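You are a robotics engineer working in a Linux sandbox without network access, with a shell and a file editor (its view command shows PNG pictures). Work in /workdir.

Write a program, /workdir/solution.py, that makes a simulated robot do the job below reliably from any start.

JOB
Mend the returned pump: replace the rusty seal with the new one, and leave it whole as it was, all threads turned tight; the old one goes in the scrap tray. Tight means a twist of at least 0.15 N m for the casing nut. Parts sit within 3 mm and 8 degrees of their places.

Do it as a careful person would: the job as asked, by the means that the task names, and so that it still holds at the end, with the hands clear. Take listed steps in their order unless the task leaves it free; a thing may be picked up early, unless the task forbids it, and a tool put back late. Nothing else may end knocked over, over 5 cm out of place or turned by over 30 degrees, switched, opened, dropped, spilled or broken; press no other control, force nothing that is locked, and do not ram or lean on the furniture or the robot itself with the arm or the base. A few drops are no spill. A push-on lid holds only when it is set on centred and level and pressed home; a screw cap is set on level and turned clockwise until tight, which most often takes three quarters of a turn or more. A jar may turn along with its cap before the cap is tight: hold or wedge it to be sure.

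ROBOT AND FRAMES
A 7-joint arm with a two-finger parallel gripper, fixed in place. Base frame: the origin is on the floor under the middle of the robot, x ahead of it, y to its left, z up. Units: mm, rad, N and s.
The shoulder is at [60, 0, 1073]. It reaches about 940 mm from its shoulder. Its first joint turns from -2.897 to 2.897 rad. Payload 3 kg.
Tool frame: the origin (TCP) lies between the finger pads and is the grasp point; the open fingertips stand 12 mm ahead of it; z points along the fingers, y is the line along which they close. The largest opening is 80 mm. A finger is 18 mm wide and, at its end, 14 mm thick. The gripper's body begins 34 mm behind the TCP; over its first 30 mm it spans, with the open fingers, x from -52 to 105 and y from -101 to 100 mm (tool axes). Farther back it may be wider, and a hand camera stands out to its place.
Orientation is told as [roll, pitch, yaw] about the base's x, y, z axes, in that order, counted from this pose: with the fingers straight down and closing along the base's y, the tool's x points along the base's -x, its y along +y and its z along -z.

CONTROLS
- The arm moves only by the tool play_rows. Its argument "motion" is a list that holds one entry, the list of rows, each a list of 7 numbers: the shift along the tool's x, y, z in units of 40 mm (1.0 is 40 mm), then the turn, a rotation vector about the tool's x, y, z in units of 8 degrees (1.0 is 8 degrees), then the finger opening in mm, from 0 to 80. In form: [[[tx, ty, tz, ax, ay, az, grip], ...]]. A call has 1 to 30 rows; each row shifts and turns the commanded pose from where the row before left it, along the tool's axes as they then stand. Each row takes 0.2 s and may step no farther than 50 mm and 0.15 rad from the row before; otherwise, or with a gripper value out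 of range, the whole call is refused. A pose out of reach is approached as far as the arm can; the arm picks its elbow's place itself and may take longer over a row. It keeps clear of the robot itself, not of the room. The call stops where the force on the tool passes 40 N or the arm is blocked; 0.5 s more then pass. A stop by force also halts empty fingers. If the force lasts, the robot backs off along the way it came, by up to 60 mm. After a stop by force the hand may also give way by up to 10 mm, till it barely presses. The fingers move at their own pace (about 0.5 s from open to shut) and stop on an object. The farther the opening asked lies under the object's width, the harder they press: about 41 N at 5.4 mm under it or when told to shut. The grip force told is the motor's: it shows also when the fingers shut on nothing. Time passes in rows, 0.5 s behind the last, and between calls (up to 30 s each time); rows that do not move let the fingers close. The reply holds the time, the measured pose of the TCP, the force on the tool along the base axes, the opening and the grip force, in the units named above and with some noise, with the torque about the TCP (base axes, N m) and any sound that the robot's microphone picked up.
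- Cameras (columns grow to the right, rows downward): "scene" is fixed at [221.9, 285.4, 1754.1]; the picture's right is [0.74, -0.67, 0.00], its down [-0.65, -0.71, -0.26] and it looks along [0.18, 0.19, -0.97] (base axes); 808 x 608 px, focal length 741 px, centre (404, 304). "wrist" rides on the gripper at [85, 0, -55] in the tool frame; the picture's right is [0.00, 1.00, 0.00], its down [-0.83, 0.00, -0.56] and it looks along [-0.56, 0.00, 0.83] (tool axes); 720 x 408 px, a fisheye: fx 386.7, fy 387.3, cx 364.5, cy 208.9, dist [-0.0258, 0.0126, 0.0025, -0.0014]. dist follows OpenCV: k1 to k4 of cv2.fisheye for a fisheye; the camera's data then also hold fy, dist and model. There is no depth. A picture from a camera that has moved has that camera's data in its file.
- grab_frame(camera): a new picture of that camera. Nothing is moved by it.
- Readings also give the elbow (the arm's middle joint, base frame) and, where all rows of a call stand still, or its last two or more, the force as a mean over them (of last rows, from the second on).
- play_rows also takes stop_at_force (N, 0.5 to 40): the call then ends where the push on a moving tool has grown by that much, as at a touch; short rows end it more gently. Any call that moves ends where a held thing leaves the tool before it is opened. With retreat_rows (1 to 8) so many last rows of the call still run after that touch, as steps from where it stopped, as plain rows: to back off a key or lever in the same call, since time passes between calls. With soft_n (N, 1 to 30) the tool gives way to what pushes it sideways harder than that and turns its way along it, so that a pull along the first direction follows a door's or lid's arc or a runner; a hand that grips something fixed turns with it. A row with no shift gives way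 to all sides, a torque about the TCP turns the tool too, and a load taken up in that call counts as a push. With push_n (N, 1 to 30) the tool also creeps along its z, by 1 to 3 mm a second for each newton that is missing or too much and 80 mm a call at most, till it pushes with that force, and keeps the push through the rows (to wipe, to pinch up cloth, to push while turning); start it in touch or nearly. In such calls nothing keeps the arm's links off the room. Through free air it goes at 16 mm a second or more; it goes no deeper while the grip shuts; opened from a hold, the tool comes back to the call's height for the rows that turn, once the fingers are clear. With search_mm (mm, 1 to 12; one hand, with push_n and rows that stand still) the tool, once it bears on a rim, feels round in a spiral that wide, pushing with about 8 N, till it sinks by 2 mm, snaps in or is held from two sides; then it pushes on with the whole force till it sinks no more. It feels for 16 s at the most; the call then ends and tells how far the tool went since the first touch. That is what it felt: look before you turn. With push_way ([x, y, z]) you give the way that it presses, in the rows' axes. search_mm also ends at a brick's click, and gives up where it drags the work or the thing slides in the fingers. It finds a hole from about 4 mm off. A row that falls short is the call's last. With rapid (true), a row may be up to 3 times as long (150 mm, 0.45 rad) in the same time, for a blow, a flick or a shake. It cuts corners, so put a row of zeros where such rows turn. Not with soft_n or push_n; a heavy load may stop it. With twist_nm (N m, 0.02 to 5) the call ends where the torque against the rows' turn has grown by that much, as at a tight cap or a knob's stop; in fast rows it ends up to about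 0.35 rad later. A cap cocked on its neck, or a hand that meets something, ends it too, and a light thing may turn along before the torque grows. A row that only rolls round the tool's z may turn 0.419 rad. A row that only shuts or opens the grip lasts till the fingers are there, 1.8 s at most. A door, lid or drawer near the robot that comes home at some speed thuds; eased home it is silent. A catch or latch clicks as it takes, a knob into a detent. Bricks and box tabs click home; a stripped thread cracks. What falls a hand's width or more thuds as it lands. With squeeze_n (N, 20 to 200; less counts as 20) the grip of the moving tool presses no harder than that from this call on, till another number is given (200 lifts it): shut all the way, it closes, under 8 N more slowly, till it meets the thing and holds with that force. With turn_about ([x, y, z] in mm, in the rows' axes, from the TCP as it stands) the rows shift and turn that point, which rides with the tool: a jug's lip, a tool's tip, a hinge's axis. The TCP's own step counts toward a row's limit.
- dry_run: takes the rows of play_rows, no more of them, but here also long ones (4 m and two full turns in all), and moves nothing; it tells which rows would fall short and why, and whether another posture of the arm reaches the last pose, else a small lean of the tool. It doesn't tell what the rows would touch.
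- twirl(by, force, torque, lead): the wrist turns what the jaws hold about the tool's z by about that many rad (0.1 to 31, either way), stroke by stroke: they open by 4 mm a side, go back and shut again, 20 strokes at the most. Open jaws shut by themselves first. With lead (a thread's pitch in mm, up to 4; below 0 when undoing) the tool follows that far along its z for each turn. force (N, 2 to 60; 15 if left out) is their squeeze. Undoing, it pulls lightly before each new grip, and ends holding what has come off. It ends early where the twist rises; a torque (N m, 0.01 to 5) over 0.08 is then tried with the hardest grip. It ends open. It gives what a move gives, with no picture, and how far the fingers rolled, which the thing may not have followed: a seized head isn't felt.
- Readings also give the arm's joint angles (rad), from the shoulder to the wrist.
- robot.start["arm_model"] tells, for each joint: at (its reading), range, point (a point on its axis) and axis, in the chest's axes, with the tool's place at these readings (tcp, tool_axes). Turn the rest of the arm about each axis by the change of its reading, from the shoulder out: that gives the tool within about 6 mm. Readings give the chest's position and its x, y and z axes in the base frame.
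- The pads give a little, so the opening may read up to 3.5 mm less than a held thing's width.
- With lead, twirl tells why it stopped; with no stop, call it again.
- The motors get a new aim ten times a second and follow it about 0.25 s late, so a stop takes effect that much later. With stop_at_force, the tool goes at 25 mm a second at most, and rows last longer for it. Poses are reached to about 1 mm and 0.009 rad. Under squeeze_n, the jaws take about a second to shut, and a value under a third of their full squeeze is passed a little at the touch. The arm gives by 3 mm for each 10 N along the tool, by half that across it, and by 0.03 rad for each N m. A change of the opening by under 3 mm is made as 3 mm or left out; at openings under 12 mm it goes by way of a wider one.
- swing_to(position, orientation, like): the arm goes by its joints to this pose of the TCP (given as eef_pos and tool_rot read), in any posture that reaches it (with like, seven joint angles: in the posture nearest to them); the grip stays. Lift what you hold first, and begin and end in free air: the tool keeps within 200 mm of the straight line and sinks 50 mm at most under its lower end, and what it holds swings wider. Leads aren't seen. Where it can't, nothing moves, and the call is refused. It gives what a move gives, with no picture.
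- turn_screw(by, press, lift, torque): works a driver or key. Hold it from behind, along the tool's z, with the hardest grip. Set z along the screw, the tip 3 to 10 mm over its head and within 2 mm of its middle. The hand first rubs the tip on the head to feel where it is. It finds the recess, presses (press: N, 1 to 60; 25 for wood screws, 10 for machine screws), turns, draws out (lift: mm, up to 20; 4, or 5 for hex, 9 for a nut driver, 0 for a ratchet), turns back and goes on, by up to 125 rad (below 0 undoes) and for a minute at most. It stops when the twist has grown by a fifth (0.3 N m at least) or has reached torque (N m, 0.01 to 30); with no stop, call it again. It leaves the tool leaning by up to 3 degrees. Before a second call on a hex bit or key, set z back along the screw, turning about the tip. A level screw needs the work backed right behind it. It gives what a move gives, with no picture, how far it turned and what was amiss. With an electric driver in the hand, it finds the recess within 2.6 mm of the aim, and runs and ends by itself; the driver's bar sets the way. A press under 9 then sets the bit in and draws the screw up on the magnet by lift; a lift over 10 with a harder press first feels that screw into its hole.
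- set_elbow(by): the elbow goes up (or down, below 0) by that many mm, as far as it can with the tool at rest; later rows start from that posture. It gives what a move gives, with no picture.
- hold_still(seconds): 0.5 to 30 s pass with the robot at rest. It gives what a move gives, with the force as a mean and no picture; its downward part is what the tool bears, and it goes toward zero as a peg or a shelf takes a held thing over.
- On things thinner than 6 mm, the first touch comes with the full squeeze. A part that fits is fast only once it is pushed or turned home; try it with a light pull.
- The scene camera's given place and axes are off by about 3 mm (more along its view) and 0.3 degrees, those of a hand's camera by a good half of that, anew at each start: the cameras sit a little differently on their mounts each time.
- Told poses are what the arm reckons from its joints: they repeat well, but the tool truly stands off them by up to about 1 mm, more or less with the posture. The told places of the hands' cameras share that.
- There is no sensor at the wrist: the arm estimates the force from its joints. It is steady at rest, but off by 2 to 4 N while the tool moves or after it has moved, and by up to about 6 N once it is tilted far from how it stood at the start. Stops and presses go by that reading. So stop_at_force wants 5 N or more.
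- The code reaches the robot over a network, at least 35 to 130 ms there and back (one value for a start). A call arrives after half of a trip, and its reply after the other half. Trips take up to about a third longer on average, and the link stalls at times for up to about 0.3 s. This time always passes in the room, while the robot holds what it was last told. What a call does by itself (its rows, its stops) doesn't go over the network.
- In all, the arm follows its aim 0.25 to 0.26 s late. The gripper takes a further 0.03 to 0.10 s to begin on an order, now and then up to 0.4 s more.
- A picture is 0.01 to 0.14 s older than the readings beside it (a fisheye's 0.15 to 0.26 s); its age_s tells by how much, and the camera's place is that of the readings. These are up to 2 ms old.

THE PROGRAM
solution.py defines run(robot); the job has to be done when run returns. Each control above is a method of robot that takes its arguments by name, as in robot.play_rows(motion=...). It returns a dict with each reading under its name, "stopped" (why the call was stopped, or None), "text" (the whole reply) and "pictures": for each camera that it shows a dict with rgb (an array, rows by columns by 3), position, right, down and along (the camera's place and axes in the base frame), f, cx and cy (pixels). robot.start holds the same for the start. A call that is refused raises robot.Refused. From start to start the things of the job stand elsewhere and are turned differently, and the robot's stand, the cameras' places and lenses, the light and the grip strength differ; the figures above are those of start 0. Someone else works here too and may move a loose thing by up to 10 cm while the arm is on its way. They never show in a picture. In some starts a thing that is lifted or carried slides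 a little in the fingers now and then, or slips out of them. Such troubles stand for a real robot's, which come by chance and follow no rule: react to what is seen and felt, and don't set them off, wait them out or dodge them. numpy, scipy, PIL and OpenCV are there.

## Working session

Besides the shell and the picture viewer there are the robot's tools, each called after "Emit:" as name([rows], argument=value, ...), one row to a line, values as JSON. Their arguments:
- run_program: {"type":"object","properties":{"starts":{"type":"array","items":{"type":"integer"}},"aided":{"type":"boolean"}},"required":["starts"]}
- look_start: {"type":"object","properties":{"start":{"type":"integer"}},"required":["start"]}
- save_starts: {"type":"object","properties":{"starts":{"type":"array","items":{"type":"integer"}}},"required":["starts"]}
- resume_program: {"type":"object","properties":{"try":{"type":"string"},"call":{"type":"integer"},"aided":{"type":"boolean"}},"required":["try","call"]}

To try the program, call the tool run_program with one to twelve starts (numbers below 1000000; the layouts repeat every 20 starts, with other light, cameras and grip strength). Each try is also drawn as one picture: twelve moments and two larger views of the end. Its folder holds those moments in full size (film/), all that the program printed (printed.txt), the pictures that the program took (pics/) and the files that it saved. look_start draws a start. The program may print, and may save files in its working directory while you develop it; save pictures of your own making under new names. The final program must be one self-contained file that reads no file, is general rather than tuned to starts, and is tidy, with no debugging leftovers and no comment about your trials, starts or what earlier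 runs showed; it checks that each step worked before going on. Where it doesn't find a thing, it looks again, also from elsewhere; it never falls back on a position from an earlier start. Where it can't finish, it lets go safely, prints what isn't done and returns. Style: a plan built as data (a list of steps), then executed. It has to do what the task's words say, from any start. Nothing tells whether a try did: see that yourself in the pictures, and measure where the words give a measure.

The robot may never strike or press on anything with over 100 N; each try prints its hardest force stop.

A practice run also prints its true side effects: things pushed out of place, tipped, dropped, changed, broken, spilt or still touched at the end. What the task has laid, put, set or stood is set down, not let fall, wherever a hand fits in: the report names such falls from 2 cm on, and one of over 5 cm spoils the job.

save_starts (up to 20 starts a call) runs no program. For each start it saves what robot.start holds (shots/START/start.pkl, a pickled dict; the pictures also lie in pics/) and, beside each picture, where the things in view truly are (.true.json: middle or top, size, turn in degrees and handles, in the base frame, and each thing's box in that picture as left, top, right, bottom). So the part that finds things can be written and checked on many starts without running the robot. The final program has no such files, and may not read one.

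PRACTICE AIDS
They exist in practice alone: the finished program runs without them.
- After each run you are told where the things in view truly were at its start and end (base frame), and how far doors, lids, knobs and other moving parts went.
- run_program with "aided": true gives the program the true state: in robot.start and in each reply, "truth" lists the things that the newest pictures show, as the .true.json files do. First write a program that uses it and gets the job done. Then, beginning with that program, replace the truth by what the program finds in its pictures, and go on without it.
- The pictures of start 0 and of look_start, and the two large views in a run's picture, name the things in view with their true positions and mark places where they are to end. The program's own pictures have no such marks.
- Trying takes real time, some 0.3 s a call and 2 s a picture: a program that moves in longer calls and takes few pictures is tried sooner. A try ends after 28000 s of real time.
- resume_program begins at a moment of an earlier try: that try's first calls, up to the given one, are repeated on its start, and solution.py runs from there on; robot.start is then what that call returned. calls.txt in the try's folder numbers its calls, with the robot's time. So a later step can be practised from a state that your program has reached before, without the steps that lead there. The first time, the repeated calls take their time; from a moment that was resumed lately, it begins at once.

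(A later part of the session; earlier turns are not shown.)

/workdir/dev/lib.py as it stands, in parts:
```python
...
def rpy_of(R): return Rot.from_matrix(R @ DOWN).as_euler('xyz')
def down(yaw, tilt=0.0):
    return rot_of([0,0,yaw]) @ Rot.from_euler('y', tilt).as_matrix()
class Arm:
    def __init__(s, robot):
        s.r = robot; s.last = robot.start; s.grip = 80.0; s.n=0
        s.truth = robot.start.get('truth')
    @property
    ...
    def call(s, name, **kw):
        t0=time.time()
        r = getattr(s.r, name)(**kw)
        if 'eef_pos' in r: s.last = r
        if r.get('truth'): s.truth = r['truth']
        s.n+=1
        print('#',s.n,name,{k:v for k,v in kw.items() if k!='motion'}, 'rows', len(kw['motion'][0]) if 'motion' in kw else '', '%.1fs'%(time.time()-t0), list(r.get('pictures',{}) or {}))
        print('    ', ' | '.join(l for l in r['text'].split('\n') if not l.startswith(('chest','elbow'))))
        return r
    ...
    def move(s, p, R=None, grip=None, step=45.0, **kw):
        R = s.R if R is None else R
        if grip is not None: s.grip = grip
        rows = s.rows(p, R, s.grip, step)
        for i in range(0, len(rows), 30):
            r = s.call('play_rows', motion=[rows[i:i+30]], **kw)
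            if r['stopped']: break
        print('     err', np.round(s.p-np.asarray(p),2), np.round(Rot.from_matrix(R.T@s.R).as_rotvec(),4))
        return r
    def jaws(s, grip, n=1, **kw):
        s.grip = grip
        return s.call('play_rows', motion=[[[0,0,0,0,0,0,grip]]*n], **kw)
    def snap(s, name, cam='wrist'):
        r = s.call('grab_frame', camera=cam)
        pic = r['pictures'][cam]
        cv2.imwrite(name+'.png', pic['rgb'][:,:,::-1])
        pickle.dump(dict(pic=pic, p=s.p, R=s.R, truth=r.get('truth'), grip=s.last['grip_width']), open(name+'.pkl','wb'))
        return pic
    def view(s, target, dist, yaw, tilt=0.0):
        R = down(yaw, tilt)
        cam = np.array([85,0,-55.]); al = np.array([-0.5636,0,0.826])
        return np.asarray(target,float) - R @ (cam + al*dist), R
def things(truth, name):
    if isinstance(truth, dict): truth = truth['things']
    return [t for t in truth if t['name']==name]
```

Emit:
run_program(starts=[0], aided=true)

```text
start 0: the program ran to its end; ended at 13 s after 11 calls; force stops 0; side effects: none; picture: runs/002_start0/film.png
truly, at the start (base frame, mm): new seal middle [388.0, 747.0, 747.0], turned 158.0 degrees; casing cover middle [390.0, 475.0, 862.0], turned -45.0 degrees; casing nut middle [416.0, 501.0, 883.0], turned -45.0 degrees; casing nut middle [335.0, 479.0, 883.0], turned -45.0 degrees; casing nut middle [394.0, 420.0, 883.0], turned -45.0 degrees; scrap top [601.0, 403.0, 744.0], turned -45.0 degrees
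truly, at the end (base frame, mm): new seal middle [388.0, 747.0, 747.0], turned 158.0 degrees; casing cover middle [390.0, 475.0, 862.0], turned -45.0 degrees; casing nut middle [416.0, 501.0, 883.0], turned -45.0 degrees; casing nut middle [335.0, 479.0, 883.0], turned -45.0 degrees; casing nut middle [394.0, 420.0, 883.0], turned -45.0 degrees; scrap top [601.0, 403.0, 744.0], turned -45.0 degrees; returned pump middle [382.0, 467.0, 818.0], turned -45.0 degrees; seal change leaflet middle [680.0, 691.0, 873.0], turned -46.0 degrees; scrap tray middle [601.0, 403.0, 754.0], turned -45.0 degrees
me': 'scrap', 'top': [601.0, 403.0, 744.0], 'size': [124.0, 94.0], 'yaw': -45.0}]
['Refused', 'start']
[381.66666667 466.66666667 883.        ]
# 1 play_rows {} rows 7 1.5s []
     t: 2.7 | eef_pos: [325.0, 382.9, 1100.3] | tool_rot: [-0.004, -0.002, 0.967] | force: [-1.4, 0.5, -0.9] | moment: [-0.31, -0.17, -0.13] | grip_width: 80.0 | grip_force: 0.2 | joint angles: [0.628, -0.283, 0.314, 2.286, 0.093, 1.124, -0.077] | joints allow a turn about the tool's z of: [2.269, -3.665]
     err [ 0.65 -0.62 -0.28] [ 0.004  -0.002   0.0003]
# 2 grab_frame {'camera': 'wrist'} rows  1.0s ['wrist']
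     taken
# 3 play_rows {} rows 4 1.2s []
     t: 4.9 | eef_pos: [374.0, 458.4, 968.4] | tool_rot: [0.003, 0.002, 0.965] | force: [0.0, 0.4, 0.1] | moment: [-0.16, -0.04, -0.17] | grip_width: 80.0 | grip_force: 0.0 | joint angles: [0.623, 0.159, 0.353, 2.161, -0.068, 0.836, 0.051] | joints allow a turn about the tool's z of: [2.094, -4.189]
     err [-1.53  0.64 -0.02] [-0.003   0.002   0.0023]
# 4 grab_frame {'camera': 'wrist'} rows  0.8s ['wrist']
     taken
# 5 play_rows {} rows 11 1.6s []
     t: 7.8 | eef_pos: [390.6, 460.4, 968.3] | tool_rot: [0.0, -0.004, 2.477] | force: [-1.3, 0.8, 0.5] | moment: [-0.19, -0.13, -0.05] | grip_width: 80.0 | grip_force: 0.1 | joint angles: [0.478, 0.201, 0.482, 2.119, -0.119, 0.848, -1.445] | joints allow a turn about the tool's z of: [3.491, -2.269]
     err [ 0.49  0.48 -0.12] [-0.     -0.004  -0.0097]
# 6 grab_frame {'camera': 'wrist'} rows  1.0s ['wrist']
     taken
# 7 play_rows {} rows 12 1.7s []
     t: 10.8 | eef_pos: [402.1, 495.1, 961.2] | tool_rot: [-0.005, 0.554, 0.949] | force: [-0.6, 2.2, 0.6] | moment: [-0.3, 0.03, -0.01] | grip_width: 80.0 | grip_force: 0.2 | joint angles: [0.778, 0.651, 0.253, 1.386, -0.12, 1.676, 0.094] | joints allow a turn about the tool's z of: [2.094, -4.014]
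     err [ 0.33 -0.74 -0.27] [-0.0046  0.004   0.0156]
# 8 grab_frame {'camera': 'wrist'} rows  0.8s ['wrist']
     taken
# 9 play_rows {} rows 6 0.9s []
     t: 12.6 | eef_pos: [412.1, 566.7, 1055.5] | tool_rot: [-0.002, -0.203, 0.974] | force: [-0.5, 0.6, -0.3] | moment: [-0.31, -0.14, -0.05] | grip_width: 80.0 | grip_force: 0.1 | joint angles: [0.742, 0.283, 0.3, 1.806, -0.122, 0.866, 0.12] | joints allow a turn about the tool's z of: [2.094, -4.189]
     err [-1.06 -0.58  0.25] [ 0.0007 -0.003  -0.0066]
# 10 grab_frame {'camera': 'wrist'} rows  0.8s ['wrist']
     taken
# 11 grab_frame {'camera': 'scene'} rows  0.6s ['scene']
     taken
```

```bash
cd /workdir; ls -R runs/002_start0; cat runs/002_start0/calls.txt; cat > dev/mont.py <<'EOF'
import sys, cv2, numpy as np
# usage: mont.py out cols scale files...
out, cols, sc = sys.argv[1], int(sys.argv[2]), float(sys.argv[3])
ims=[]
for f in sys.argv[4:]:
    crop=None
    if '@' in f:
        f,c=f.split('@'); crop=[int(v) for v in c.split(',')]
    im=cv2.imread(f)
    if crop: im=im[crop[1]:crop[3],crop[0]:crop[2]]
    im=cv2.resize(im,None,fx=sc,fy=sc,interpolation=cv2.INTER_CUBIC)
    cv2.putText(im,'/'.join(f.split('/')[-2:]),(5,15),0,0.5,(255,255,255),1)
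    ims.append(im)
h=max(i.shape[0] for i in ims); w=max(i.shape[1] for i in ims)
rows=(len(ims)+cols-1)//cols
W=np.zeros((rows*h,cols*w,3),np.uint8)
for k,i in enumerate(ims): W[k//cols*h:k//cols*h+i.shape[0],k%cols*w:k%cols*w+i.shape[1]]=i
cv2.imwrite(out,W)
EOF
d=runs/002_start0; python3 dev/mont.py /tmp/a.png 2 1.3 $d/far.png $d/near0.png $d/near1.png $d/top.png $d/leaflet.png
```

```text
runs/002_start0:
calls.txt
far.pkl
far.png
film
film.png
leaflet.pkl
leaflet.png
near0.pkl
near0.png
near1.pkl
near1.png
pics
printed.txt
scene.pkl
scene.png
solution.py
top.pkl
top.png

runs/002_start0/film:
00_0s.png
01_0s.png
02_8s.png
03_8s.png
04_8s.png
05_8s.png
06_13s.png
07_13s.png
08_13s.png
09_13s.png
10_13s.png
11_13s.png

runs/002_start0/pics:
000_scene.json
000_scene.png
000_wrist.json
000_wrist.png
002_wrist.json
002_wrist.png
004_wrist.json
004_wrist.png
007_wrist.json
007_wrist.png
009_wrist.json
009_wrist.png
011_wrist.json
011_wrist.png
012_scene.json
012_scene.png
1 2.7 s play_rows
2 2.8 s grab_frame
3 4.9 s play_rows
4 5.0 s grab_frame
5 7.8 s play_rows
6 7.8 s grab_frame
7 10.8 s play_rows
8 10.8 s grab_frame
9 12.6 s play_rows
10 12.7 s grab_frame
11 12.8 s grab_frame
```

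View /tmp/a.png

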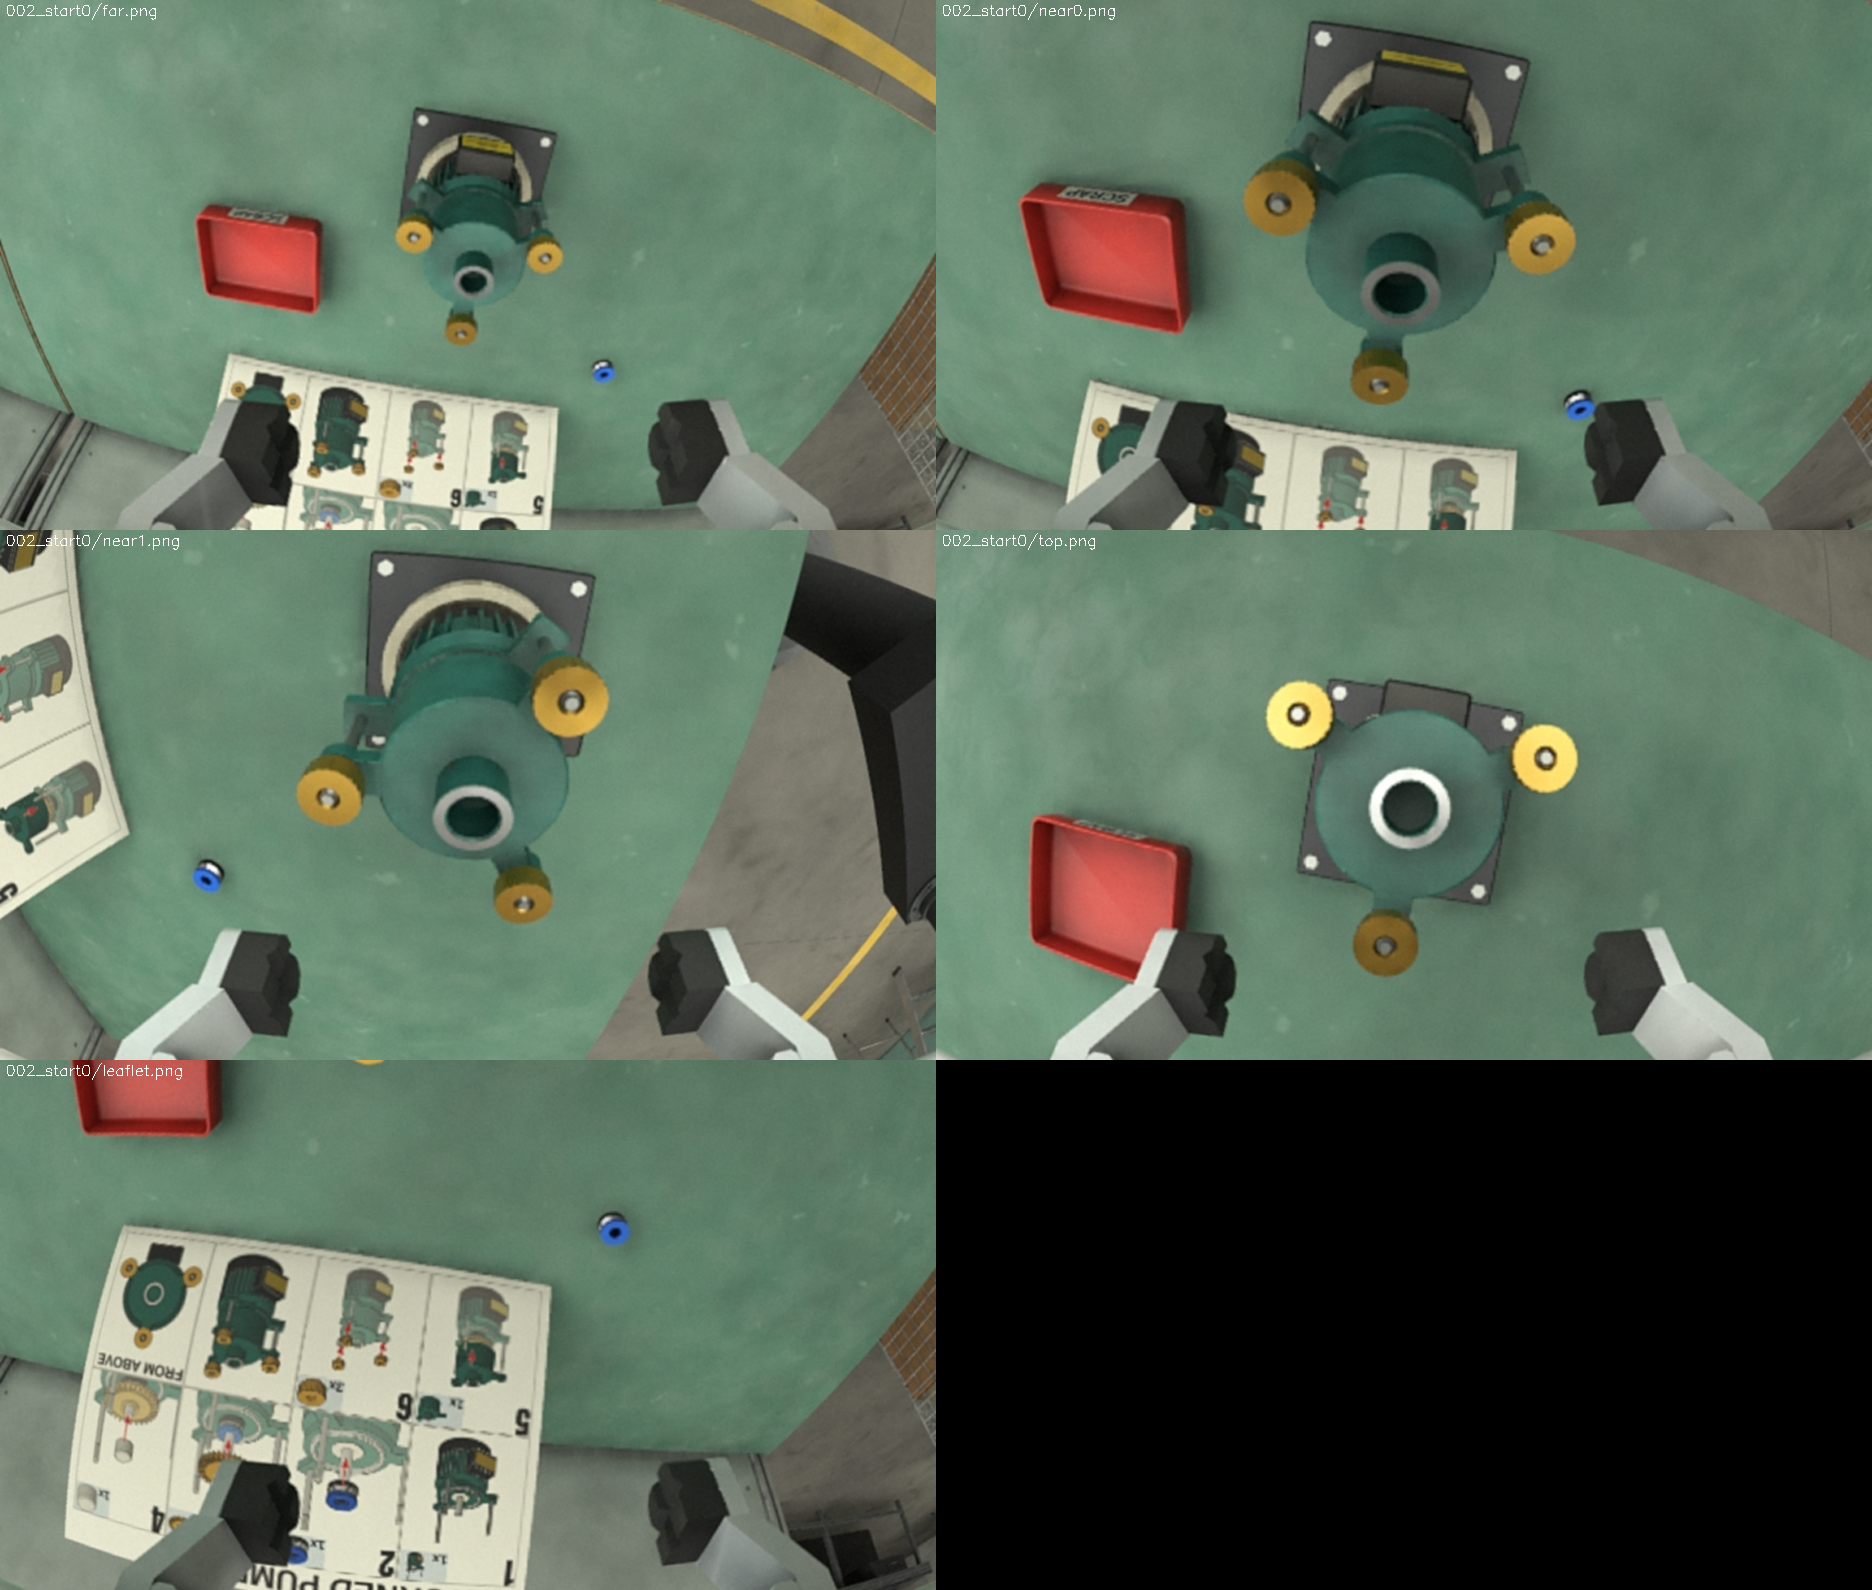

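```bash
cd /workdir; cat > dev/e2.py <<'EOF'
def run(robot):
    a = Arm(robot)
    nuts = np.array([t['centre'] for t in things(a.truth,'casing nut')])
    c = nuts.mean(0); print(c)
    yaw = np.arctan2(c[1], c[0]-60)
    p,R = a.view(c, 250, yaw)
    a.move(p,R)
    a.jaws(80,1); a.jaws(80,3)
    a.move(p,R); a.move(p,R); a.move(p,R)
    a.call('hold_still', seconds=1.0)
    for k in range(3):
        a.move(p+[0,0,-30],R); a.move(p,R)
    y2 = yaw+1.3
    a.move(*a.view(c-[0,0,20], 280, y2, -0.3))
    a.move(*a.view(c-[0,0,20], 230, y2, -0.85)); a.snap('side')
    a.snap('scene','scene')
    a.move(*a.view(c-[0,0,20], 280, y2, -0.3))
EOF
cat dev/lib.py dev/e2.py > solution.py
```

```text
(no output)
```

Emit:
run_program(starts=[19], aided=true)

```text
start 19: the program ran to its end; ended at 19 s after 18 calls; force stops 0; side effects: none; picture: runs/003_start19/film.png
truly, at the start (base frame, mm): new seal middle [238.0, 534.0, 747.0], turned 18.0 degrees; casing cover middle [425.0, 439.0, 862.0], turned -45.0 degrees; casing nut middle [451.0, 465.0, 883.0], turned -45.0 degrees; casing nut middle [371.0, 444.0, 883.0], turned -45.0 degrees; casing nut middle [430.0, 385.0, 883.0], turned -45.0 degrees; scrap top [636.0, 368.0, 744.0], turned -45.0 degrees; returned pump middle [417.0, 431.0, 818.0], turned -45.0 degrees; scrap tray middle [636.0, 368.0, 754.0], turned -45.0 degrees; seal change leaflet middle [532.0, 711.0, 873.0], turned -29.0 degrees
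truly, at the end (base frame, mm): new seal middle [238.0, 534.0, 747.0], turned 18.0 degrees; casing cover middle [425.0, 439.0, 862.0], turned -45.0 degrees; casing nut middle [451.0, 465.0, 883.0], turned -45.0 degrees; casing nut middle [371.0, 444.0, 883.0], turned -45.0 degrees; casing nut middle [430.0, 385.0, 883.0], turned -45.0 degrees; scrap top [636.0, 368.0, 744.0], turned -45.0 degrees; returned pump middle [417.0, 431.0, 818.0], turned -45.0 degrees; scrap tray middle [636.0, 368.0, 754.0], turned -45.0 degrees; seal change leaflet middle [532.0, 711.0, 873.0], turned -29.0 degrees
 [0.002 0.    0.001]
# 11 play_rows {} rows 1 0.7s []
     t: 11.7 | eef_pos: [382.1, 388.0, 1035.3] | tool_rot: [-0.002, -0.002, 0.878] | force: [0.6, 0.4, -0.3] | moment: [-0.06, 0.1, 0.01] | grip_width: 80.0 | grip_force: 0.1 | joint angles: [0.904, -0.089, -0.024, 2.272, -0.003, 0.956, 0.003] | joints allow a turn about the tool's z of: [2.094, -3.665]
     err [ 0.43 -0.29  0.8 ] [ 0.002 -0.002  0.001]
# 12 play_rows {} rows 1 0.4s []
     t: 12.5 | eef_pos: [381.5, 389.1, 1003.6] | tool_rot: [-0.002, 0.0, 0.878] | force: [0.7, -0.5, 1.6] | moment: [0.02, -0.11, 0.08] | grip_width: 80.0 | grip_force: 0.0 | joint angles: [0.901, -0.045, -0.019, 2.309, -0.003, 0.876, 0.005] | joints allow a turn about the tool's z of: [1.92, -3.665]
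     err [-0.17  0.81 -0.9 ] [0.002 0.    0.001]
# 13 play_rows {} rows 1 0.4s []
     t: 13.4 | eef_pos: [381.9, 387.3, 1034.8] | tool_rot: [0.007, -0.002, 0.878] | force: [-0.2, 1.8, -0.4] | moment: [-0.32, -0.06, -0.02] | grip_width: 80.0 | grip_force: 0.1 | joint angles: [0.895, -0.091, -0.019, 2.274, 0.007, 0.956, -0.005] | joints allow a turn about the tool's z of: [2.094, -3.665]
     err [ 0.23 -0.99  0.3 ] [-0.007  -0.002   0.0009]
# 14 play_rows {} rows 10 1.3s []
     t: 16.0 | eef_pos: [486.3, 331.7, 1010.3] | tool_rot: [-0.004, -0.3, 2.182] | force: [-1.3, 0.4, 0.0] | moment: [-0.01, -0.13, -0.05] | grip_width: 80.0 | grip_force: 0.1 | joint angles: [0.771, 0.056, -0.192, 2.175, 0.384, 0.955, -1.831] | joints allow a turn about the tool's z of: [3.84, -1.745]
     err [-0.54  0.21  0.41] [ 0.0031 -0.     -0.0029]
# 15 play_rows {} rows 4 1.1s []
     t: 17.4 | eef_pos: [492.4, 323.7, 919.3] | tool_rot: [0.005, -0.85, 2.171] | force: [-0.3, -0.3, -0.1] | moment: [0.11, 0.05, -0.08] | grip_width: 80.0 | grip_force: 0.1 | joint angles: [0.641, 0.337, -0.243, 2.114, 1.007, 1.199, -2.409] | joints allow a turn about the tool's z of: [4.538, -1.222]
     err [ 0.3  -0.23  0.74] [ 0.001  -0.      0.0052]
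# 16 grab_frame {'camera': 'wrist'} rows  1.2s ['wrist']
     taken
# 17 grab_frame {'camera': 'scene'} rows  0.7s ['scene']
     taken
# 18 play_rows {} rows 4 0.8s []
     t: 19.2 | eef_pos: [486.5, 330.8, 1009.2] | tool_rot: [0.004, -0.3, 2.176] | force: [-0.8, -0.4, -0.3] | moment: [0.0, -0.1, 0.01] | grip_width: 80.0 | grip_force: 0.0 | joint angles: [0.829, 0.059, -0.251, 2.173, 0.387, 0.96, -1.831] | joints allow a turn about the tool's z of: [3.84, -1.745]
     err [-0.34 -0.69 -0.69] [-0.0031 -0.      0.0028]
```

```bash
cd /workdir; d=runs/003_start19; head -32 $d/printed.txt | cut -c1-200; python3 dev/mont.py /tmp/a.png 2 1.3 $d/side.png $d/scene.png
```

```text
[417.33333333 431.33333333 883.        ]
# 1 play_rows {} rows 7 1.2s []
     t: 2.0 | eef_pos: [381.8, 388.3, 1034.1] | tool_rot: [0.0, 0.0, 0.881] | force: [-0.7, -0.4, 0.9] | moment: [-0.06, -0.27, -0.11] | grip_width: 80.0 | grip_force: 0.1 | joint angles: [0.922, -0.0
     err [ 0.13  0.01 -0.4 ] [ 0.     0.    -0.002]
# 2 play_rows {} rows 1 0.5s []
     t: 2.9 | eef_pos: [381.7, 388.2, 1034.1] | tool_rot: [-0.002, 0.0, 0.878] | force: [-0.6, -0.3, 0.8] | mean force: [-0.61, -0.38, 0.82] | moment: [-0.05, -0.22, -0.11] | grip_width: 80.0 | grip_f
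# 3 play_rows {} rows 3 0.7s []
     t: 4.1 | eef_pos: [381.7, 388.2, 1034.1] | tool_rot: [-0.002, 0.0, 0.878] | force: [-0.5, -0.4, 0.8] | mean force: [-0.56, -0.39, 0.81] | moment: [-0.04, -0.22, -0.11] | grip_width: 80.0 | grip_f
# 4 play_rows {} rows 1 0.5s []
     t: 4.9 | eef_pos: [381.7, 388.2, 1034.0] | tool_rot: [-0.002, 0.0, 0.878] | force: [-0.5, -0.4, 0.8] | moment: [-0.04, -0.23, -0.11] | grip_width: 80.0 | grip_force: 0.1 | joint angles: [0.922, -
     err [ 0.03 -0.09 -0.5 ] [0.002 0.    0.001]
# 5 play_rows {} rows 1 0.5s []
     t: 5.8 | eef_pos: [381.8, 388.2, 1035.0] | tool_rot: [-0.002, 0.0, 0.878] | force: [-0.4, -0.9, 0.1] | moment: [-0.08, -0.11, -0.1] | grip_width: 80.0 | grip_force: 0.0 | joint angles: [0.922, -0
     err [ 0.13 -0.09  0.5 ] [0.002 0.    0.001]
# 6 play_rows {} rows 1 0.6s []
     t: 6.6 | eef_pos: [381.5, 388.6, 1034.8] | tool_rot: [0.007, -0.004, 0.878] | force: [-0.1, -1.2, 0.0] | moment: [-0.06, -0.13, -0.23] | grip_width: 80.0 | grip_force: 0.0 | joint angles: [0.922,
     err [-0.17  0.31  0.3 ] [-0.007  -0.004   0.0009]
# 7 hold_still {'seconds': 1.0} rows  0.7s []
     t: 8.3 | eef_pos: [381.5, 388.7, 1034.9] | tool_rot: [0.007, -0.004, 0.878] | force: [-0.1, -1.2, 0.1] | mean force: [-0.1, -1.2, 0.09] | moment: [-0.06, -0.13, -0.23] | grip_width: 80.0 | grip_f
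# 8 play_rows {} rows 1 0.4s []
     t: 9.1 | eef_pos: [381.9, 388.7, 1004.4] | tool_rot: [-0.002, -0.002, 0.887] | force: [-0.3, -0.1, 0.2] | moment: [-0.03, -0.34, 0.02] | grip_width: 80.0 | grip_force: 0.0 | joint angles: [0.918,
     err [ 0.23  0.41 -0.1 ] [ 0.002 -0.002 -0.008]
# 9 play_rows {} rows 1 0.4s []
     t: 10.0 | eef_pos: [381.4, 388.1, 1034.3] | tool_rot: [0.002, 0.007, 0.878] | force: [0.1, 0.3, 0.3] | moment: [0.05, 0.07, 0.09] | grip_width: 80.0 | grip_force: 0.1 | joint angles: [0.913, -0.0
     err [-0.27 -0.19 -0.2 ] [-0.002  0.007  0.001]
# 10 play_rows {} rows 1 0.4s []
     t: 10.8 | eef_pos: [381.3, 388.1, 1004.1] | tool_rot: [-0.002, 0.0, 0.878] | force: [-0.1, -0.3, 0.9] | moment: [0.16, 0.01, 0.13] | grip_width: 80.0 | grip_force: 0.0 | joint angles: [0.909, -0.
     err [-0.37 -0.19 -0.4 ] [0.002 0.    0.001]
# 11 play_rows {} rows 1 0.7s []
     t: 11.7 | eef_pos: [382.1, 388.0, 1035.3] | tool_rot: [-0.002, -0.002, 0.878] | force: [0.6, 0.4, -0.3] | moment: [-0.06, 0.1, 0.01] | grip_width: 80.0 | grip_force: 0.1 | joint angles: [0.904, -
     err [ 0.43 -0.29  0.8 ] [ 0.002 -0.002  0.001]
# 12 play_rows {} rows 1 0.4s []
```

View /tmp/a.png

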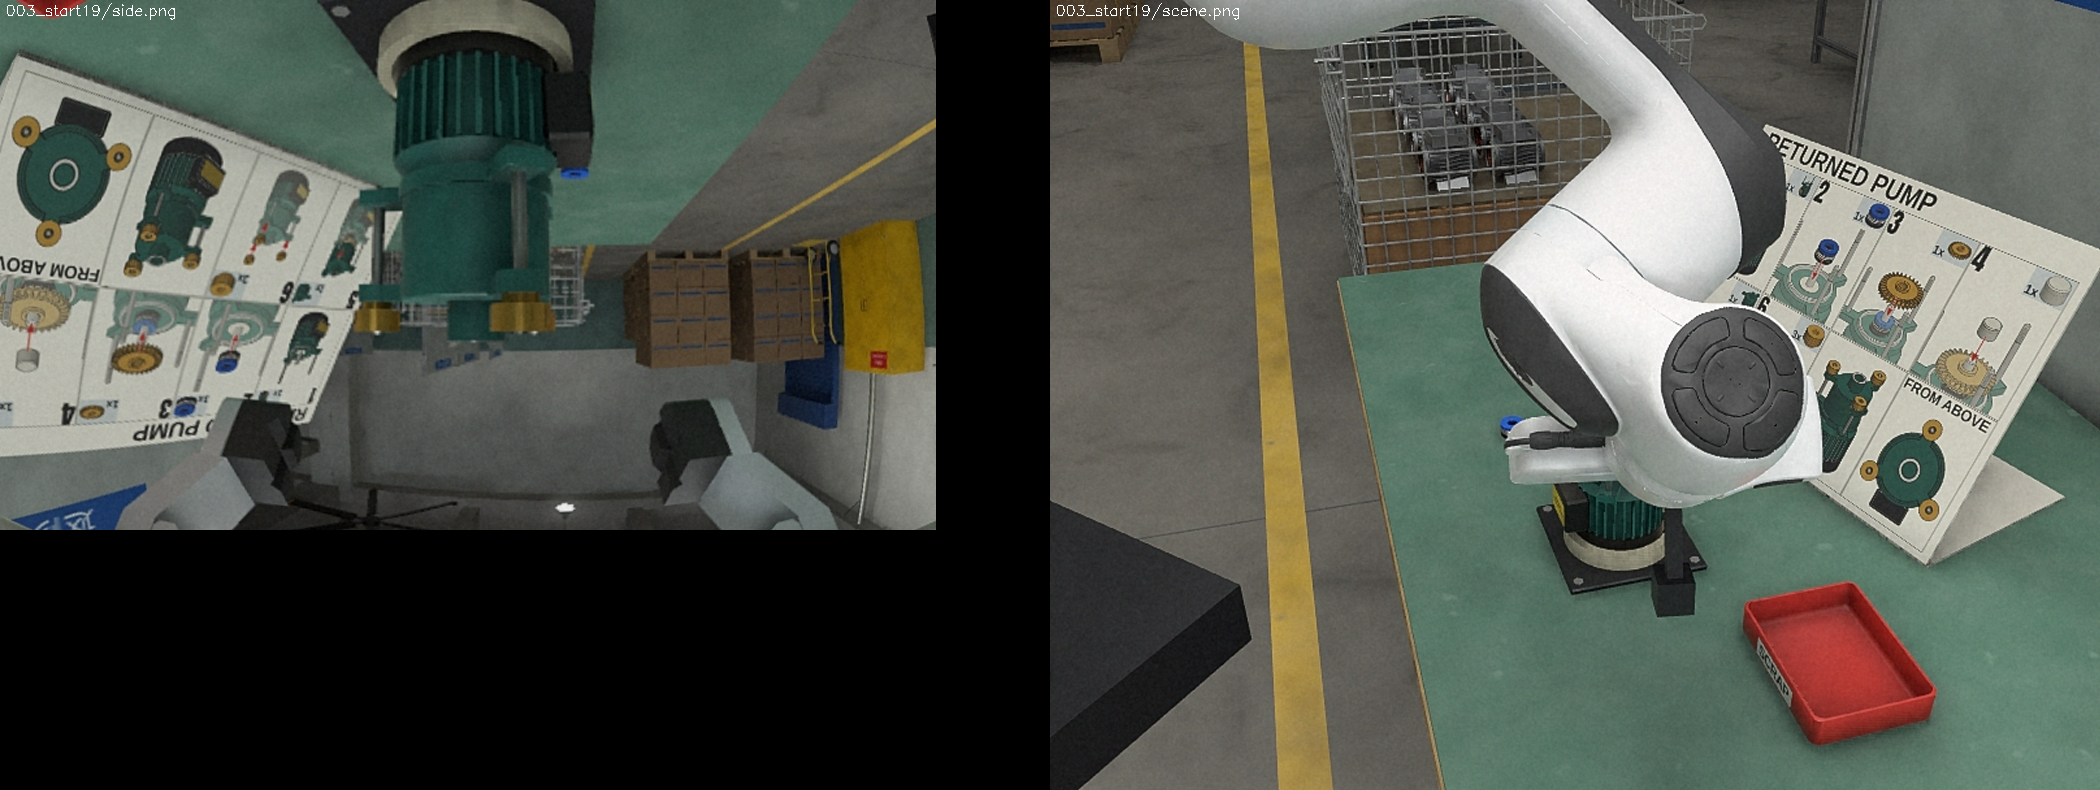

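```bash
cd /workdir; python3 - <<'EOF'
import re
s=open('dev/lib.py').read()
s=s.replace("s.truth = robot.start.get('truth')","s.truth = robot.start.get('truth'); s.sync()\n    def sync(s): s.cp, s.cR = s.p, s.R")
s=s.replace("""        R = s.R if R is None else R
        if grip is not None: s.grip = grip
        rows = s.rows(p, R, s.grip, step)
""","""        R = s.cR if R is None else R
        if grip is not None: s.grip = grip
        rows = s.rows(p, R, s.grip, step, p0=s.cp, R0=s.cR)
        s.cp, s.cR = np.array(p,float), R
""")
s=s.replace("            if r['stopped']: break\n","            if r['stopped']: break\n        if r['stopped'] or 'push_n' in kw or 'soft_n' in kw: s.sync()\n")
s=s.replace("if not l.startswith(('chest','elbow'))","if not l.startswith(('chest','elbow','joints allow'))")
open('dev/lib.py','w').write(s)
EOF
cat > dev/e3.py <<'EOF'
def run(robot):
    a = Arm(robot)
    nuts = np.array([t['centre'] for t in things(a.truth,'casing nut')],float)
    c = nuts.mean(0); print(c)
    yaw = np.arctan2(c[1], c[0]-60)
    n = nuts[0]
    R = down(np.pi/4)
    a.move([n[0],n[1],960],R,36)
    a.move([n[0],n[1],910],R); a.snap('a0')
    a.move([n[0],n[1],890],R, stop_at_force=8); a.snap('a1')
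    a.jaws(0,1,squeeze_n=30); a.snap('a2')
    a.call('twirl', by=-6.28, lead=-1.0, force=30); a.snap('a3')
    a.call('twirl', by=-31, lead=-1.0, force=30); a.snap('a4')
    a.call('twirl', by=-31, lead=-1.0, force=30); a.snap('a5')
EOF
cat dev/lib.py dev/e3.py > solution.py
```

```text
(no output)
```

Emit:
run_program(starts=[19], aided=true)

```text
start 19: the program ran to its end; ended at 167 s after 13 calls; force stops 0; side effects: rp nut0 is still touched; picture: runs/004_start19/film.png
truly, at the start (base frame, mm): new seal middle [238.0, 534.0, 747.0], turned 18.0 degrees; casing cover middle [425.0, 439.0, 862.0], turned -45.0 degrees; casing nut middle [451.0, 465.0, 883.0], turned -45.0 degrees; casing nut middle [371.0, 444.0, 883.0], turned -45.0 degrees; casing nut middle [430.0, 385.0, 883.0], turned -45.0 degrees; scrap top [636.0, 368.0, 744.0], turned -45.0 degrees; returned pump middle [417.0, 431.0, 818.0], turned -45.0 degrees; scrap tray middle [636.0, 368.0, 754.0], turned -45.0 degrees; seal change leaflet middle [532.0, 711.0, 873.0], turned -29.0 degrees
truly, at the end (base frame, mm): new seal middle [238.0, 534.0, 747.0], turned 18.0 degrees; casing cover middle [425.0, 440.0, 862.0], turned -45.0 degrees; casing nut middle [451.0, 466.0, 894.0], turned 3.0 degrees; casing nut middle [371.0, 444.0, 883.0], turned -45.0 degrees; casing nut middle [430.0, 385.0, 883.0], turned -45.0 degrees; scrap top [636.0, 368.0, 744.0], turned -45.0 degrees; returned pump middle [417.0, 432.0, 818.0], turned -45.0 degrees; scrap tray middle [636.0, 368.0, 754.0], turned -45.0 degrees; seal change leaflet middle [532.0, 711.0, 873.0], turned -29.0 degrees
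 t: 2.9 | eef_pos: [450.9, 465.2, 910.0] | tool_rot: [-0.002, 0.0, 0.784] | force: [-0.5, -0.5, 0.0] | moment: [0.06, -0.09, -0.01] | grip_width: 35.9 | grip_force: 0.1 | joint angles: [0.852, 0.379, 0.023, 1.995, -0.016, 0.768, 0.099]
     err [-0.1  0.2  0. ] [0.002  0.     0.0014]
# 3 grab_frame {'camera': 'wrist'} rows  1.1s ['wrist']
     taken
# 4 play_rows {'stop_at_force': 8} rows 1 0.9s []
     t: 4.5 | eef_pos: [451.0, 465.3, 890.1] | tool_rot: [-0.002, 0.0, 0.784] | force: [0.5, 0.1, 1.1] | moment: [-0.11, 0.25, 0.02] | grip_width: 35.9 | grip_force: 0.0 | joint angles: [0.85, 0.415, 0.023, 2.0, -0.017, 0.726, 0.101]
     err [0.  0.3 0.1] [0.002  0.     0.0014]
# 5 grab_frame {'camera': 'wrist'} rows  0.9s ['wrist']
     taken
# 6 play_rows {'squeeze_n': 30} rows 1 3.4s []
     t: 5.7 | eef_pos: [451.0, 465.2, 890.1] | tool_rot: [-0.002, 0.0, 0.784] | force: [1.0, -0.2, 1.1] | mean force: [0.77, -0.06, 1.07] | moment: [-0.11, 0.28, 0.01] | grip_width: 21.1 | grip_force: 32.1 | joint angles: [0.85, 0.414, 0.024, 2.0, -0.016, 0.726, 0.099]
# 7 grab_frame {'camera': 'wrist'} rows  1.8s ['wrist']
     taken
# 8 twirl {'by': -6.28, 'lead': -1.0, 'force': 30} rows  69.9s []
     t: 29.0 | eef_pos: [450.4, 464.6, 891.3] | tool_rot: [0.0, -0.002, -2.36] | force: [0.6, 0.1, -0.6] | mean force: [0.6, 0.08, -0.64] | moment: [0.02, 0.07, 0.01] | grip_width: 33.1 | grip_force: 0.0 | joint angles: [0.248, 0.511, 0.656, 1.986, -0.433, 0.787, -2.766] | fingers rolled: -6.283 | strokes: 3
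# 9 grab_frame {'camera': 'wrist'} rows  1.1s ['wrist']
     taken
# 10 twirl {'by': -31, 'lead': -1.0, 'force': 30} rows  156.9s []
     t: 98.9 | eef_pos: [450.8, 465.1, 894.3] | tool_rot: [0.009, -0.01, -1.481] | force: [0.9, -0.3, 1.4] | mean force: [0.91, -0.32, 1.45] | moment: [0.02, 0.07, -0.02] | grip_width: 33.9 | grip_force: 0.1 | joint angles: [0.005, 0.653, 0.942, 1.958, -0.702, 0.895, -3.48] | fingers rolled: -16.581 | strokes: 6
# 11 grab_frame {'camera': 'wrist'} rows  0.9s ['wrist']
     taken
# 12 twirl {'by': -31, 'lead': -1.0, 'force': 30} rows  155.5s []
     t: 167.2 | eef_pos: [450.4, 465.6, 901.6] | tool_rot: [0.012, -0.005, -1.473] | force: [0.8, -0.1, -0.9] | moment: [0.01, 0.21, -0.14] | grip_width: 21.1 | grip_force: 32.1 | joint angles: [-0.028, 0.661, 0.986, 1.958, -0.723, 0.913, -3.475] | fingers rolled: -15.708 | strokes: 6 | stopped: it has come off its thread and is still held
# 13 grab_frame {'camera': 'wrist'} rows  1.0s ['wrist']
     taken
```

```bash
cd /workdir; d=runs/004_start19; python3 -c "
import pickle
for i in range(6):
    s=pickle.load(open('$d/a%d.pkl'%i,'rb')); print(i,s['p'],[ (t['centre'],t['yaw'],t['foot_top_z'],t['tilt']) for t in s['truth'] if t['name']=='casing nut'][:1])
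"; python3 dev/mont.py /tmp/a.png 3 2 $d/a{0,1,2,3,4,5}.png@200,170,530,408
```

```text
0 [450.9 465.2 910. ] [([451.0, 465.0, 883.0], -45.0, [876.0, 890.0], 0)]
1 [451.  465.3 890.1] [([451.0, 465.0, 883.0], -45.0, [876.0, 890.0], 0)]
2 [451.  465.2 890.1] [([451.0, 465.0, 883.0], -45.0, [876.0, 890.0], 0)]
3 [450.4 464.6 891.3] [([451.0, 465.0, 884.0], -45.0, [877.0, 891.0], 0)]
4 [450.8 465.1 894.3] [([451.0, 466.0, 887.0], -175.0, [880.0, 894.0], 0)]
5 [450.4 465.6 901.6] [([451.0, 466.0, 894.0], 3.0, [887.0, 901.0], 1)]
```

View /tmp/a.png

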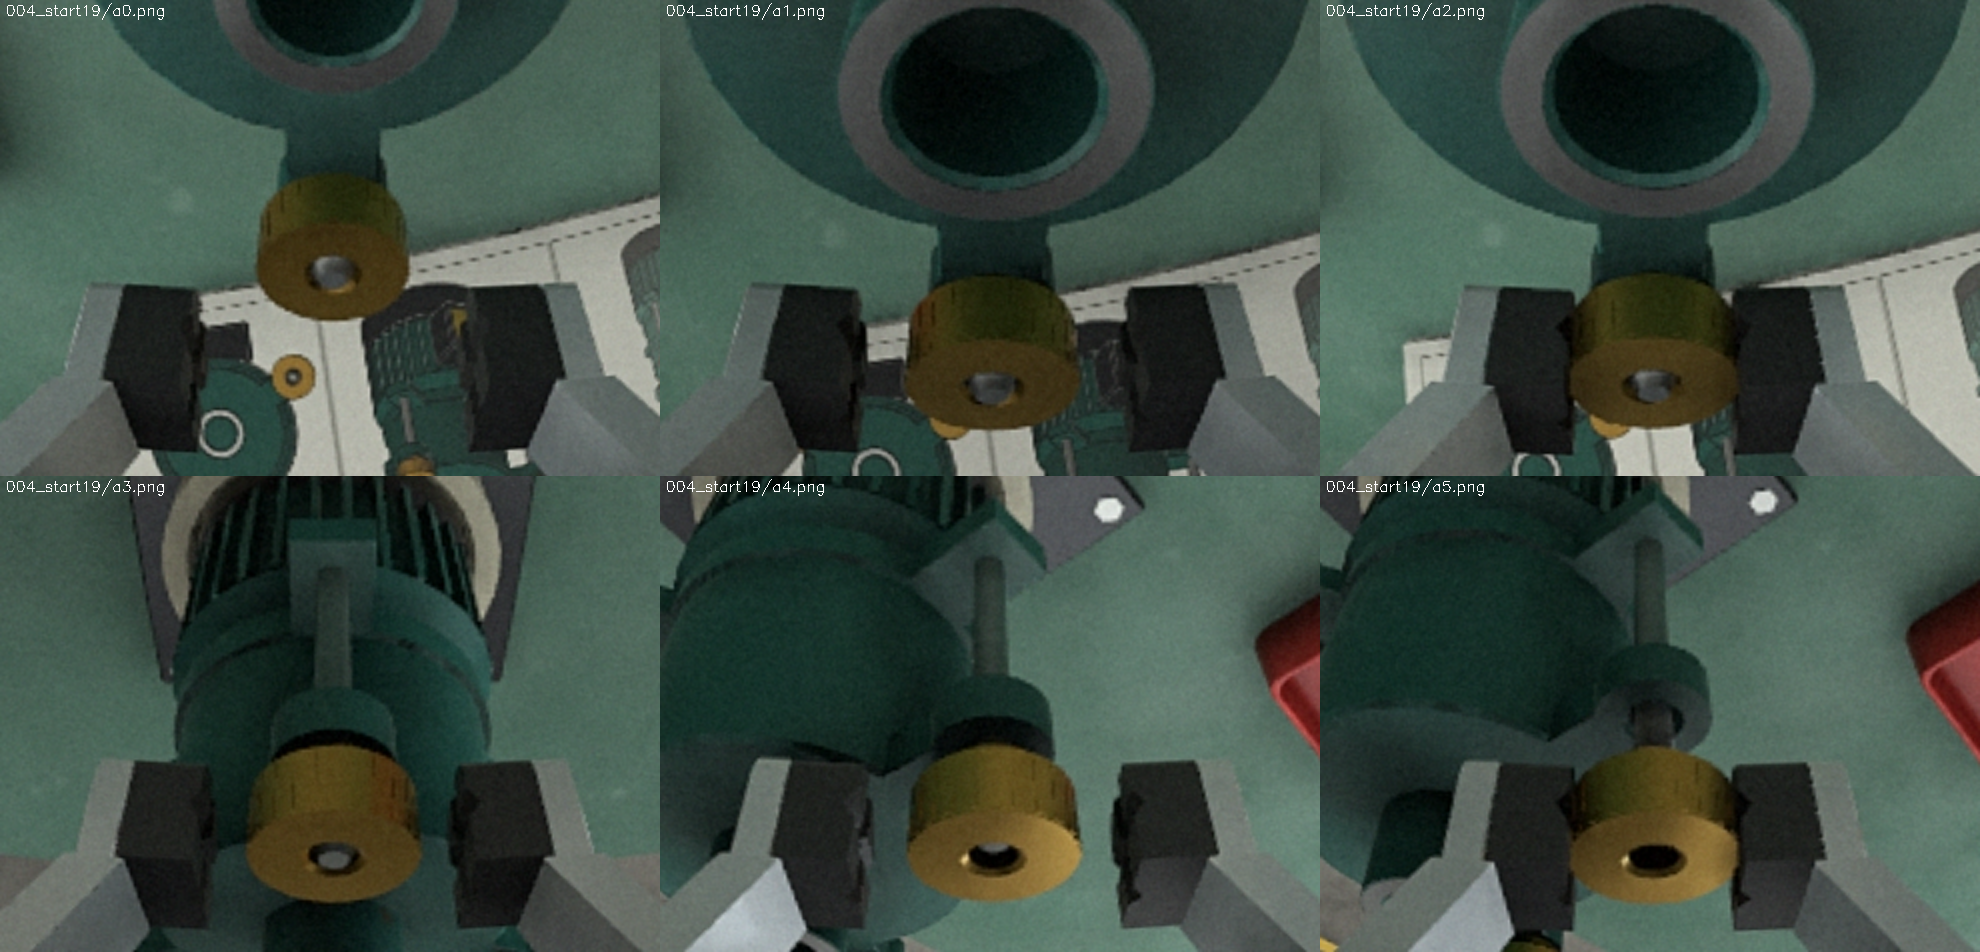

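```bash
cd /workdir; cat >> dev/lib.py <<'EOF'
def show(a, *names):
    for t in a.truth:
        if any(n in t['name'] for n in names): print('       T', t['name'], t.get('centre'), 'yaw', t['yaw'], 'tilt', t.get('tilt'), t.get('foot_top_z'), t.get('size'))
def yaw_of(R): return rpy_of(R)[2]
def roll(a, ang, grip, pre=(), post=(), rate=0.41, **kw):
    n = int(np.ceil(abs(ang)/rate))
    rows = list(pre) + [[0,0,0,0,0,float(ang/n/np.radians(8)),grip]]*n + list(post)
    r = a.call('play_rows', motion=[rows], **kw)
    a.cR = a.cR @ Rot.from_rotvec([0,0,ang]).as_matrix()
    a.cp = a.cp + a.cR @ np.array([0,0,40*sum(x[2] for x in rows)])
    a.grip = rows[-1][6]
    if r['stopped'] or 'push_n' in kw or 'soft_n' in kw: a.sync()
    return r
def G(g, dz=0.0): return [0,0,dz/40,0,0,0,g]
def q7(a): return a.last['joint angles'][6]
EOF
cat > dev/e4.py <<'EOF'
def run(robot):
    a = Arm(robot)
    nuts = np.array([t['centre'] for t in things(a.truth,'casing nut')],float)
    c = nuts.mean(0); print(c)
    n = nuts[0]
    R = down(np.pi/4)
    a.move([n[0],n[1],960],R,34)
    roll(a, 1.4-q7(a), 34)
    a.move([n[0],n[1],890], stop_at_force=8); a.snap('a1'); show(a,'nut')
    for k in range(10):
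        roll(a, -4.4, 0, pre=[G(0)], post=[G(0,-0.7)]); show(a,'nut')
        z=a.p[2]; p=a.cp
        r=a.move(p+[0,0,2.5]); show(a,'nut')
        if a.p[2]-z>1.8: break
        a.move(p)
        roll(a, 4.4, 32, pre=[G(32)])
    a.move(a.cp+[0,0,30], stop_at_force=12); a.snap('a2'); show(a,'nut')
EOF
cat dev/lib.py dev/e4.py > solution.py
```

```text
(no output)
```

Emit:
run_program(starts=[19], aided=true)

```text
start 19: the program ran to its end; ended at 80 s after 40 calls; force stops 0; side effects: rp nut0 is still touched; picture: runs/005_start19/film.png
truly, at the start (base frame, mm): new seal middle [238.0, 534.0, 747.0], turned 18.0 degrees; casing cover middle [425.0, 439.0, 862.0], turned -45.0 degrees; casing nut middle [451.0, 465.0, 883.0], turned -45.0 degrees; casing nut middle [371.0, 444.0, 883.0], turned -45.0 degrees; casing nut middle [430.0, 385.0, 883.0], turned -45.0 degrees; scrap top [636.0, 368.0, 744.0], turned -45.0 degrees; returned pump middle [417.0, 431.0, 818.0], turned -45.0 degrees; scrap tray middle [636.0, 368.0, 754.0], turned -45.0 degrees; seal change leaflet middle [532.0, 711.0, 873.0], turned -29.0 degrees
truly, at the end (base frame, mm): new seal middle [238.0, 534.0, 747.0], turned 18.0 degrees; casing cover middle [425.0, 440.0, 862.0], turned -45.0 degrees; casing nut middle [451.0, 465.0, 922.0], turned 64.0 degrees; casing nut middle [371.0, 444.0, 883.0], turned -45.0 degrees; casing nut middle [430.0, 385.0, 883.0], turned -45.0 degrees; scrap top [636.0, 368.0, 744.0], turned -45.0 degrees; returned pump middle [417.0, 431.0, 818.0], turned -45.0 degrees; seal change leaflet middle [532.0, 711.0, 873.0], turned -29.0 degrees; scrap tray middle [636.0, 368.0, 754.0], turned -45.0 degrees
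-45.0 tilt 0 [876.0, 890.0] [22.0, 22.0, 14.0]
# 35 play_rows {} rows 1 3.5s []
     t: 70.9 | eef_pos: [450.5, 465.0, 895.6] | tool_rot: [0.003, 0.0, -2.412] | force: [0.9, -0.3, 0.0] | moment: [-0.17, 0.24, -0.08] | grip_width: 20.7 | grip_force: 32.0 | joint angles: [0.291, 0.487, 0.611, 1.986, -0.394, 0.785, -2.738]
     err [-0.5  0.  -0. ] [-0.003  -0.      0.0032]
# 36 play_rows {} rows 12 2.6s []
     t: 73.9 | eef_pos: [450.7, 465.5, 894.9] | tool_rot: [0.004, 0.0, -0.529] | force: [0.6, -0.2, 0.4] | moment: [0.07, -0.01, -0.05] | grip_width: 31.6 | grip_force: 0.0 | joint angles: [1.005, 0.408, -0.138, 2.002, 0.082, 0.733, 1.346]
# 37 play_rows {} rows 13 9.9s []
     t: 77.3 | eef_pos: [451.1, 465.2, 896.0] | tool_rot: [0.002, -0.003, -2.409] | force: [1.4, 0.4, 0.5] | moment: [0.17, 0.29, -0.07] | grip_width: 21.1 | grip_force: 31.9 | joint angles: [0.3, 0.487, 0.602, 1.983, -0.386, 0.789, -2.749]
       T casing nut [451.0, 465.0, 889.0] yaw 64.0 tilt 0 [882.0, 896.0] [22.0, 22.0, 14.0]
       T casing nut [371.0, 444.0, 883.0] yaw -45.0 tilt 0 [876.0, 890.0] [22.0, 22.0, 14.0]
       T casing nut [430.0, 385.0, 883.0] yaw -45.0 tilt 0 [876.0, 890.0] [22.0, 22.0, 14.0]
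# 38 play_rows {} rows 1 2.5s []
     t: 78.2 | eef_pos: [451.0, 465.2, 898.0] | tool_rot: [0.003, -0.003, -2.411] | force: [1.6, 0.7, 0.1] | moment: [-0.13, 0.27, -0.1] | grip_width: 21.1 | grip_force: 32.2 | joint angles: [0.3, 0.482, 0.604, 1.983, -0.382, 0.794, -2.751]
     err [ 0.   0.2 -0.8] [-0.003  -0.003   0.0022]
       T casing nut [451.0, 465.0, 891.0] yaw 64.0 tilt 0 [884.0, 898.0] [22.0, 22.0, 14.0]
       T casing nut [371.0, 444.0, 883.0] yaw -45.0 tilt 0 [876.0, 890.0] [22.0, 22.0, 14.0]
       T casing nut [430.0, 385.0, 883.0] yaw -45.0 tilt 0 [876.0, 890.0] [22.0, 22.0, 14.0]
# 39 play_rows {'stop_at_force': 12} rows 1 2.5s []
     t: 80.0 | eef_pos: [450.6, 465.0, 928.6] | tool_rot: [0.003, -0.003, -2.411] | force: [1.1, 0.3, -0.8] | moment: [-0.14, -0.01, 0.04] | grip_width: 21.1 | grip_force: 32.7 | joint angles: [0.276, 0.428, 0.635, 1.976, -0.339, 0.846, -2.777]
     err [-0.4  0.  -0.2] [-0.003  -0.003   0.0022]
# 40 grab_frame {'camera': 'wrist'} rows  1.1s ['wrist']
     taken
       T casing nut [451.0, 465.0, 922.0] yaw 64.0 tilt 0 [915.0, 929.0] [22.0, 22.0, 14.0]
       T casing nut [371.0, 444.0, 883.0] yaw -45.0 tilt 0 [876.0, 890.0] [22.0, 22.0, 14.0]
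       T casing nut [430.0, 385.0, 883.0] yaw -45.0 tilt 0 [876.0, 890.0] [22.0, 22.0, 14.0]
```

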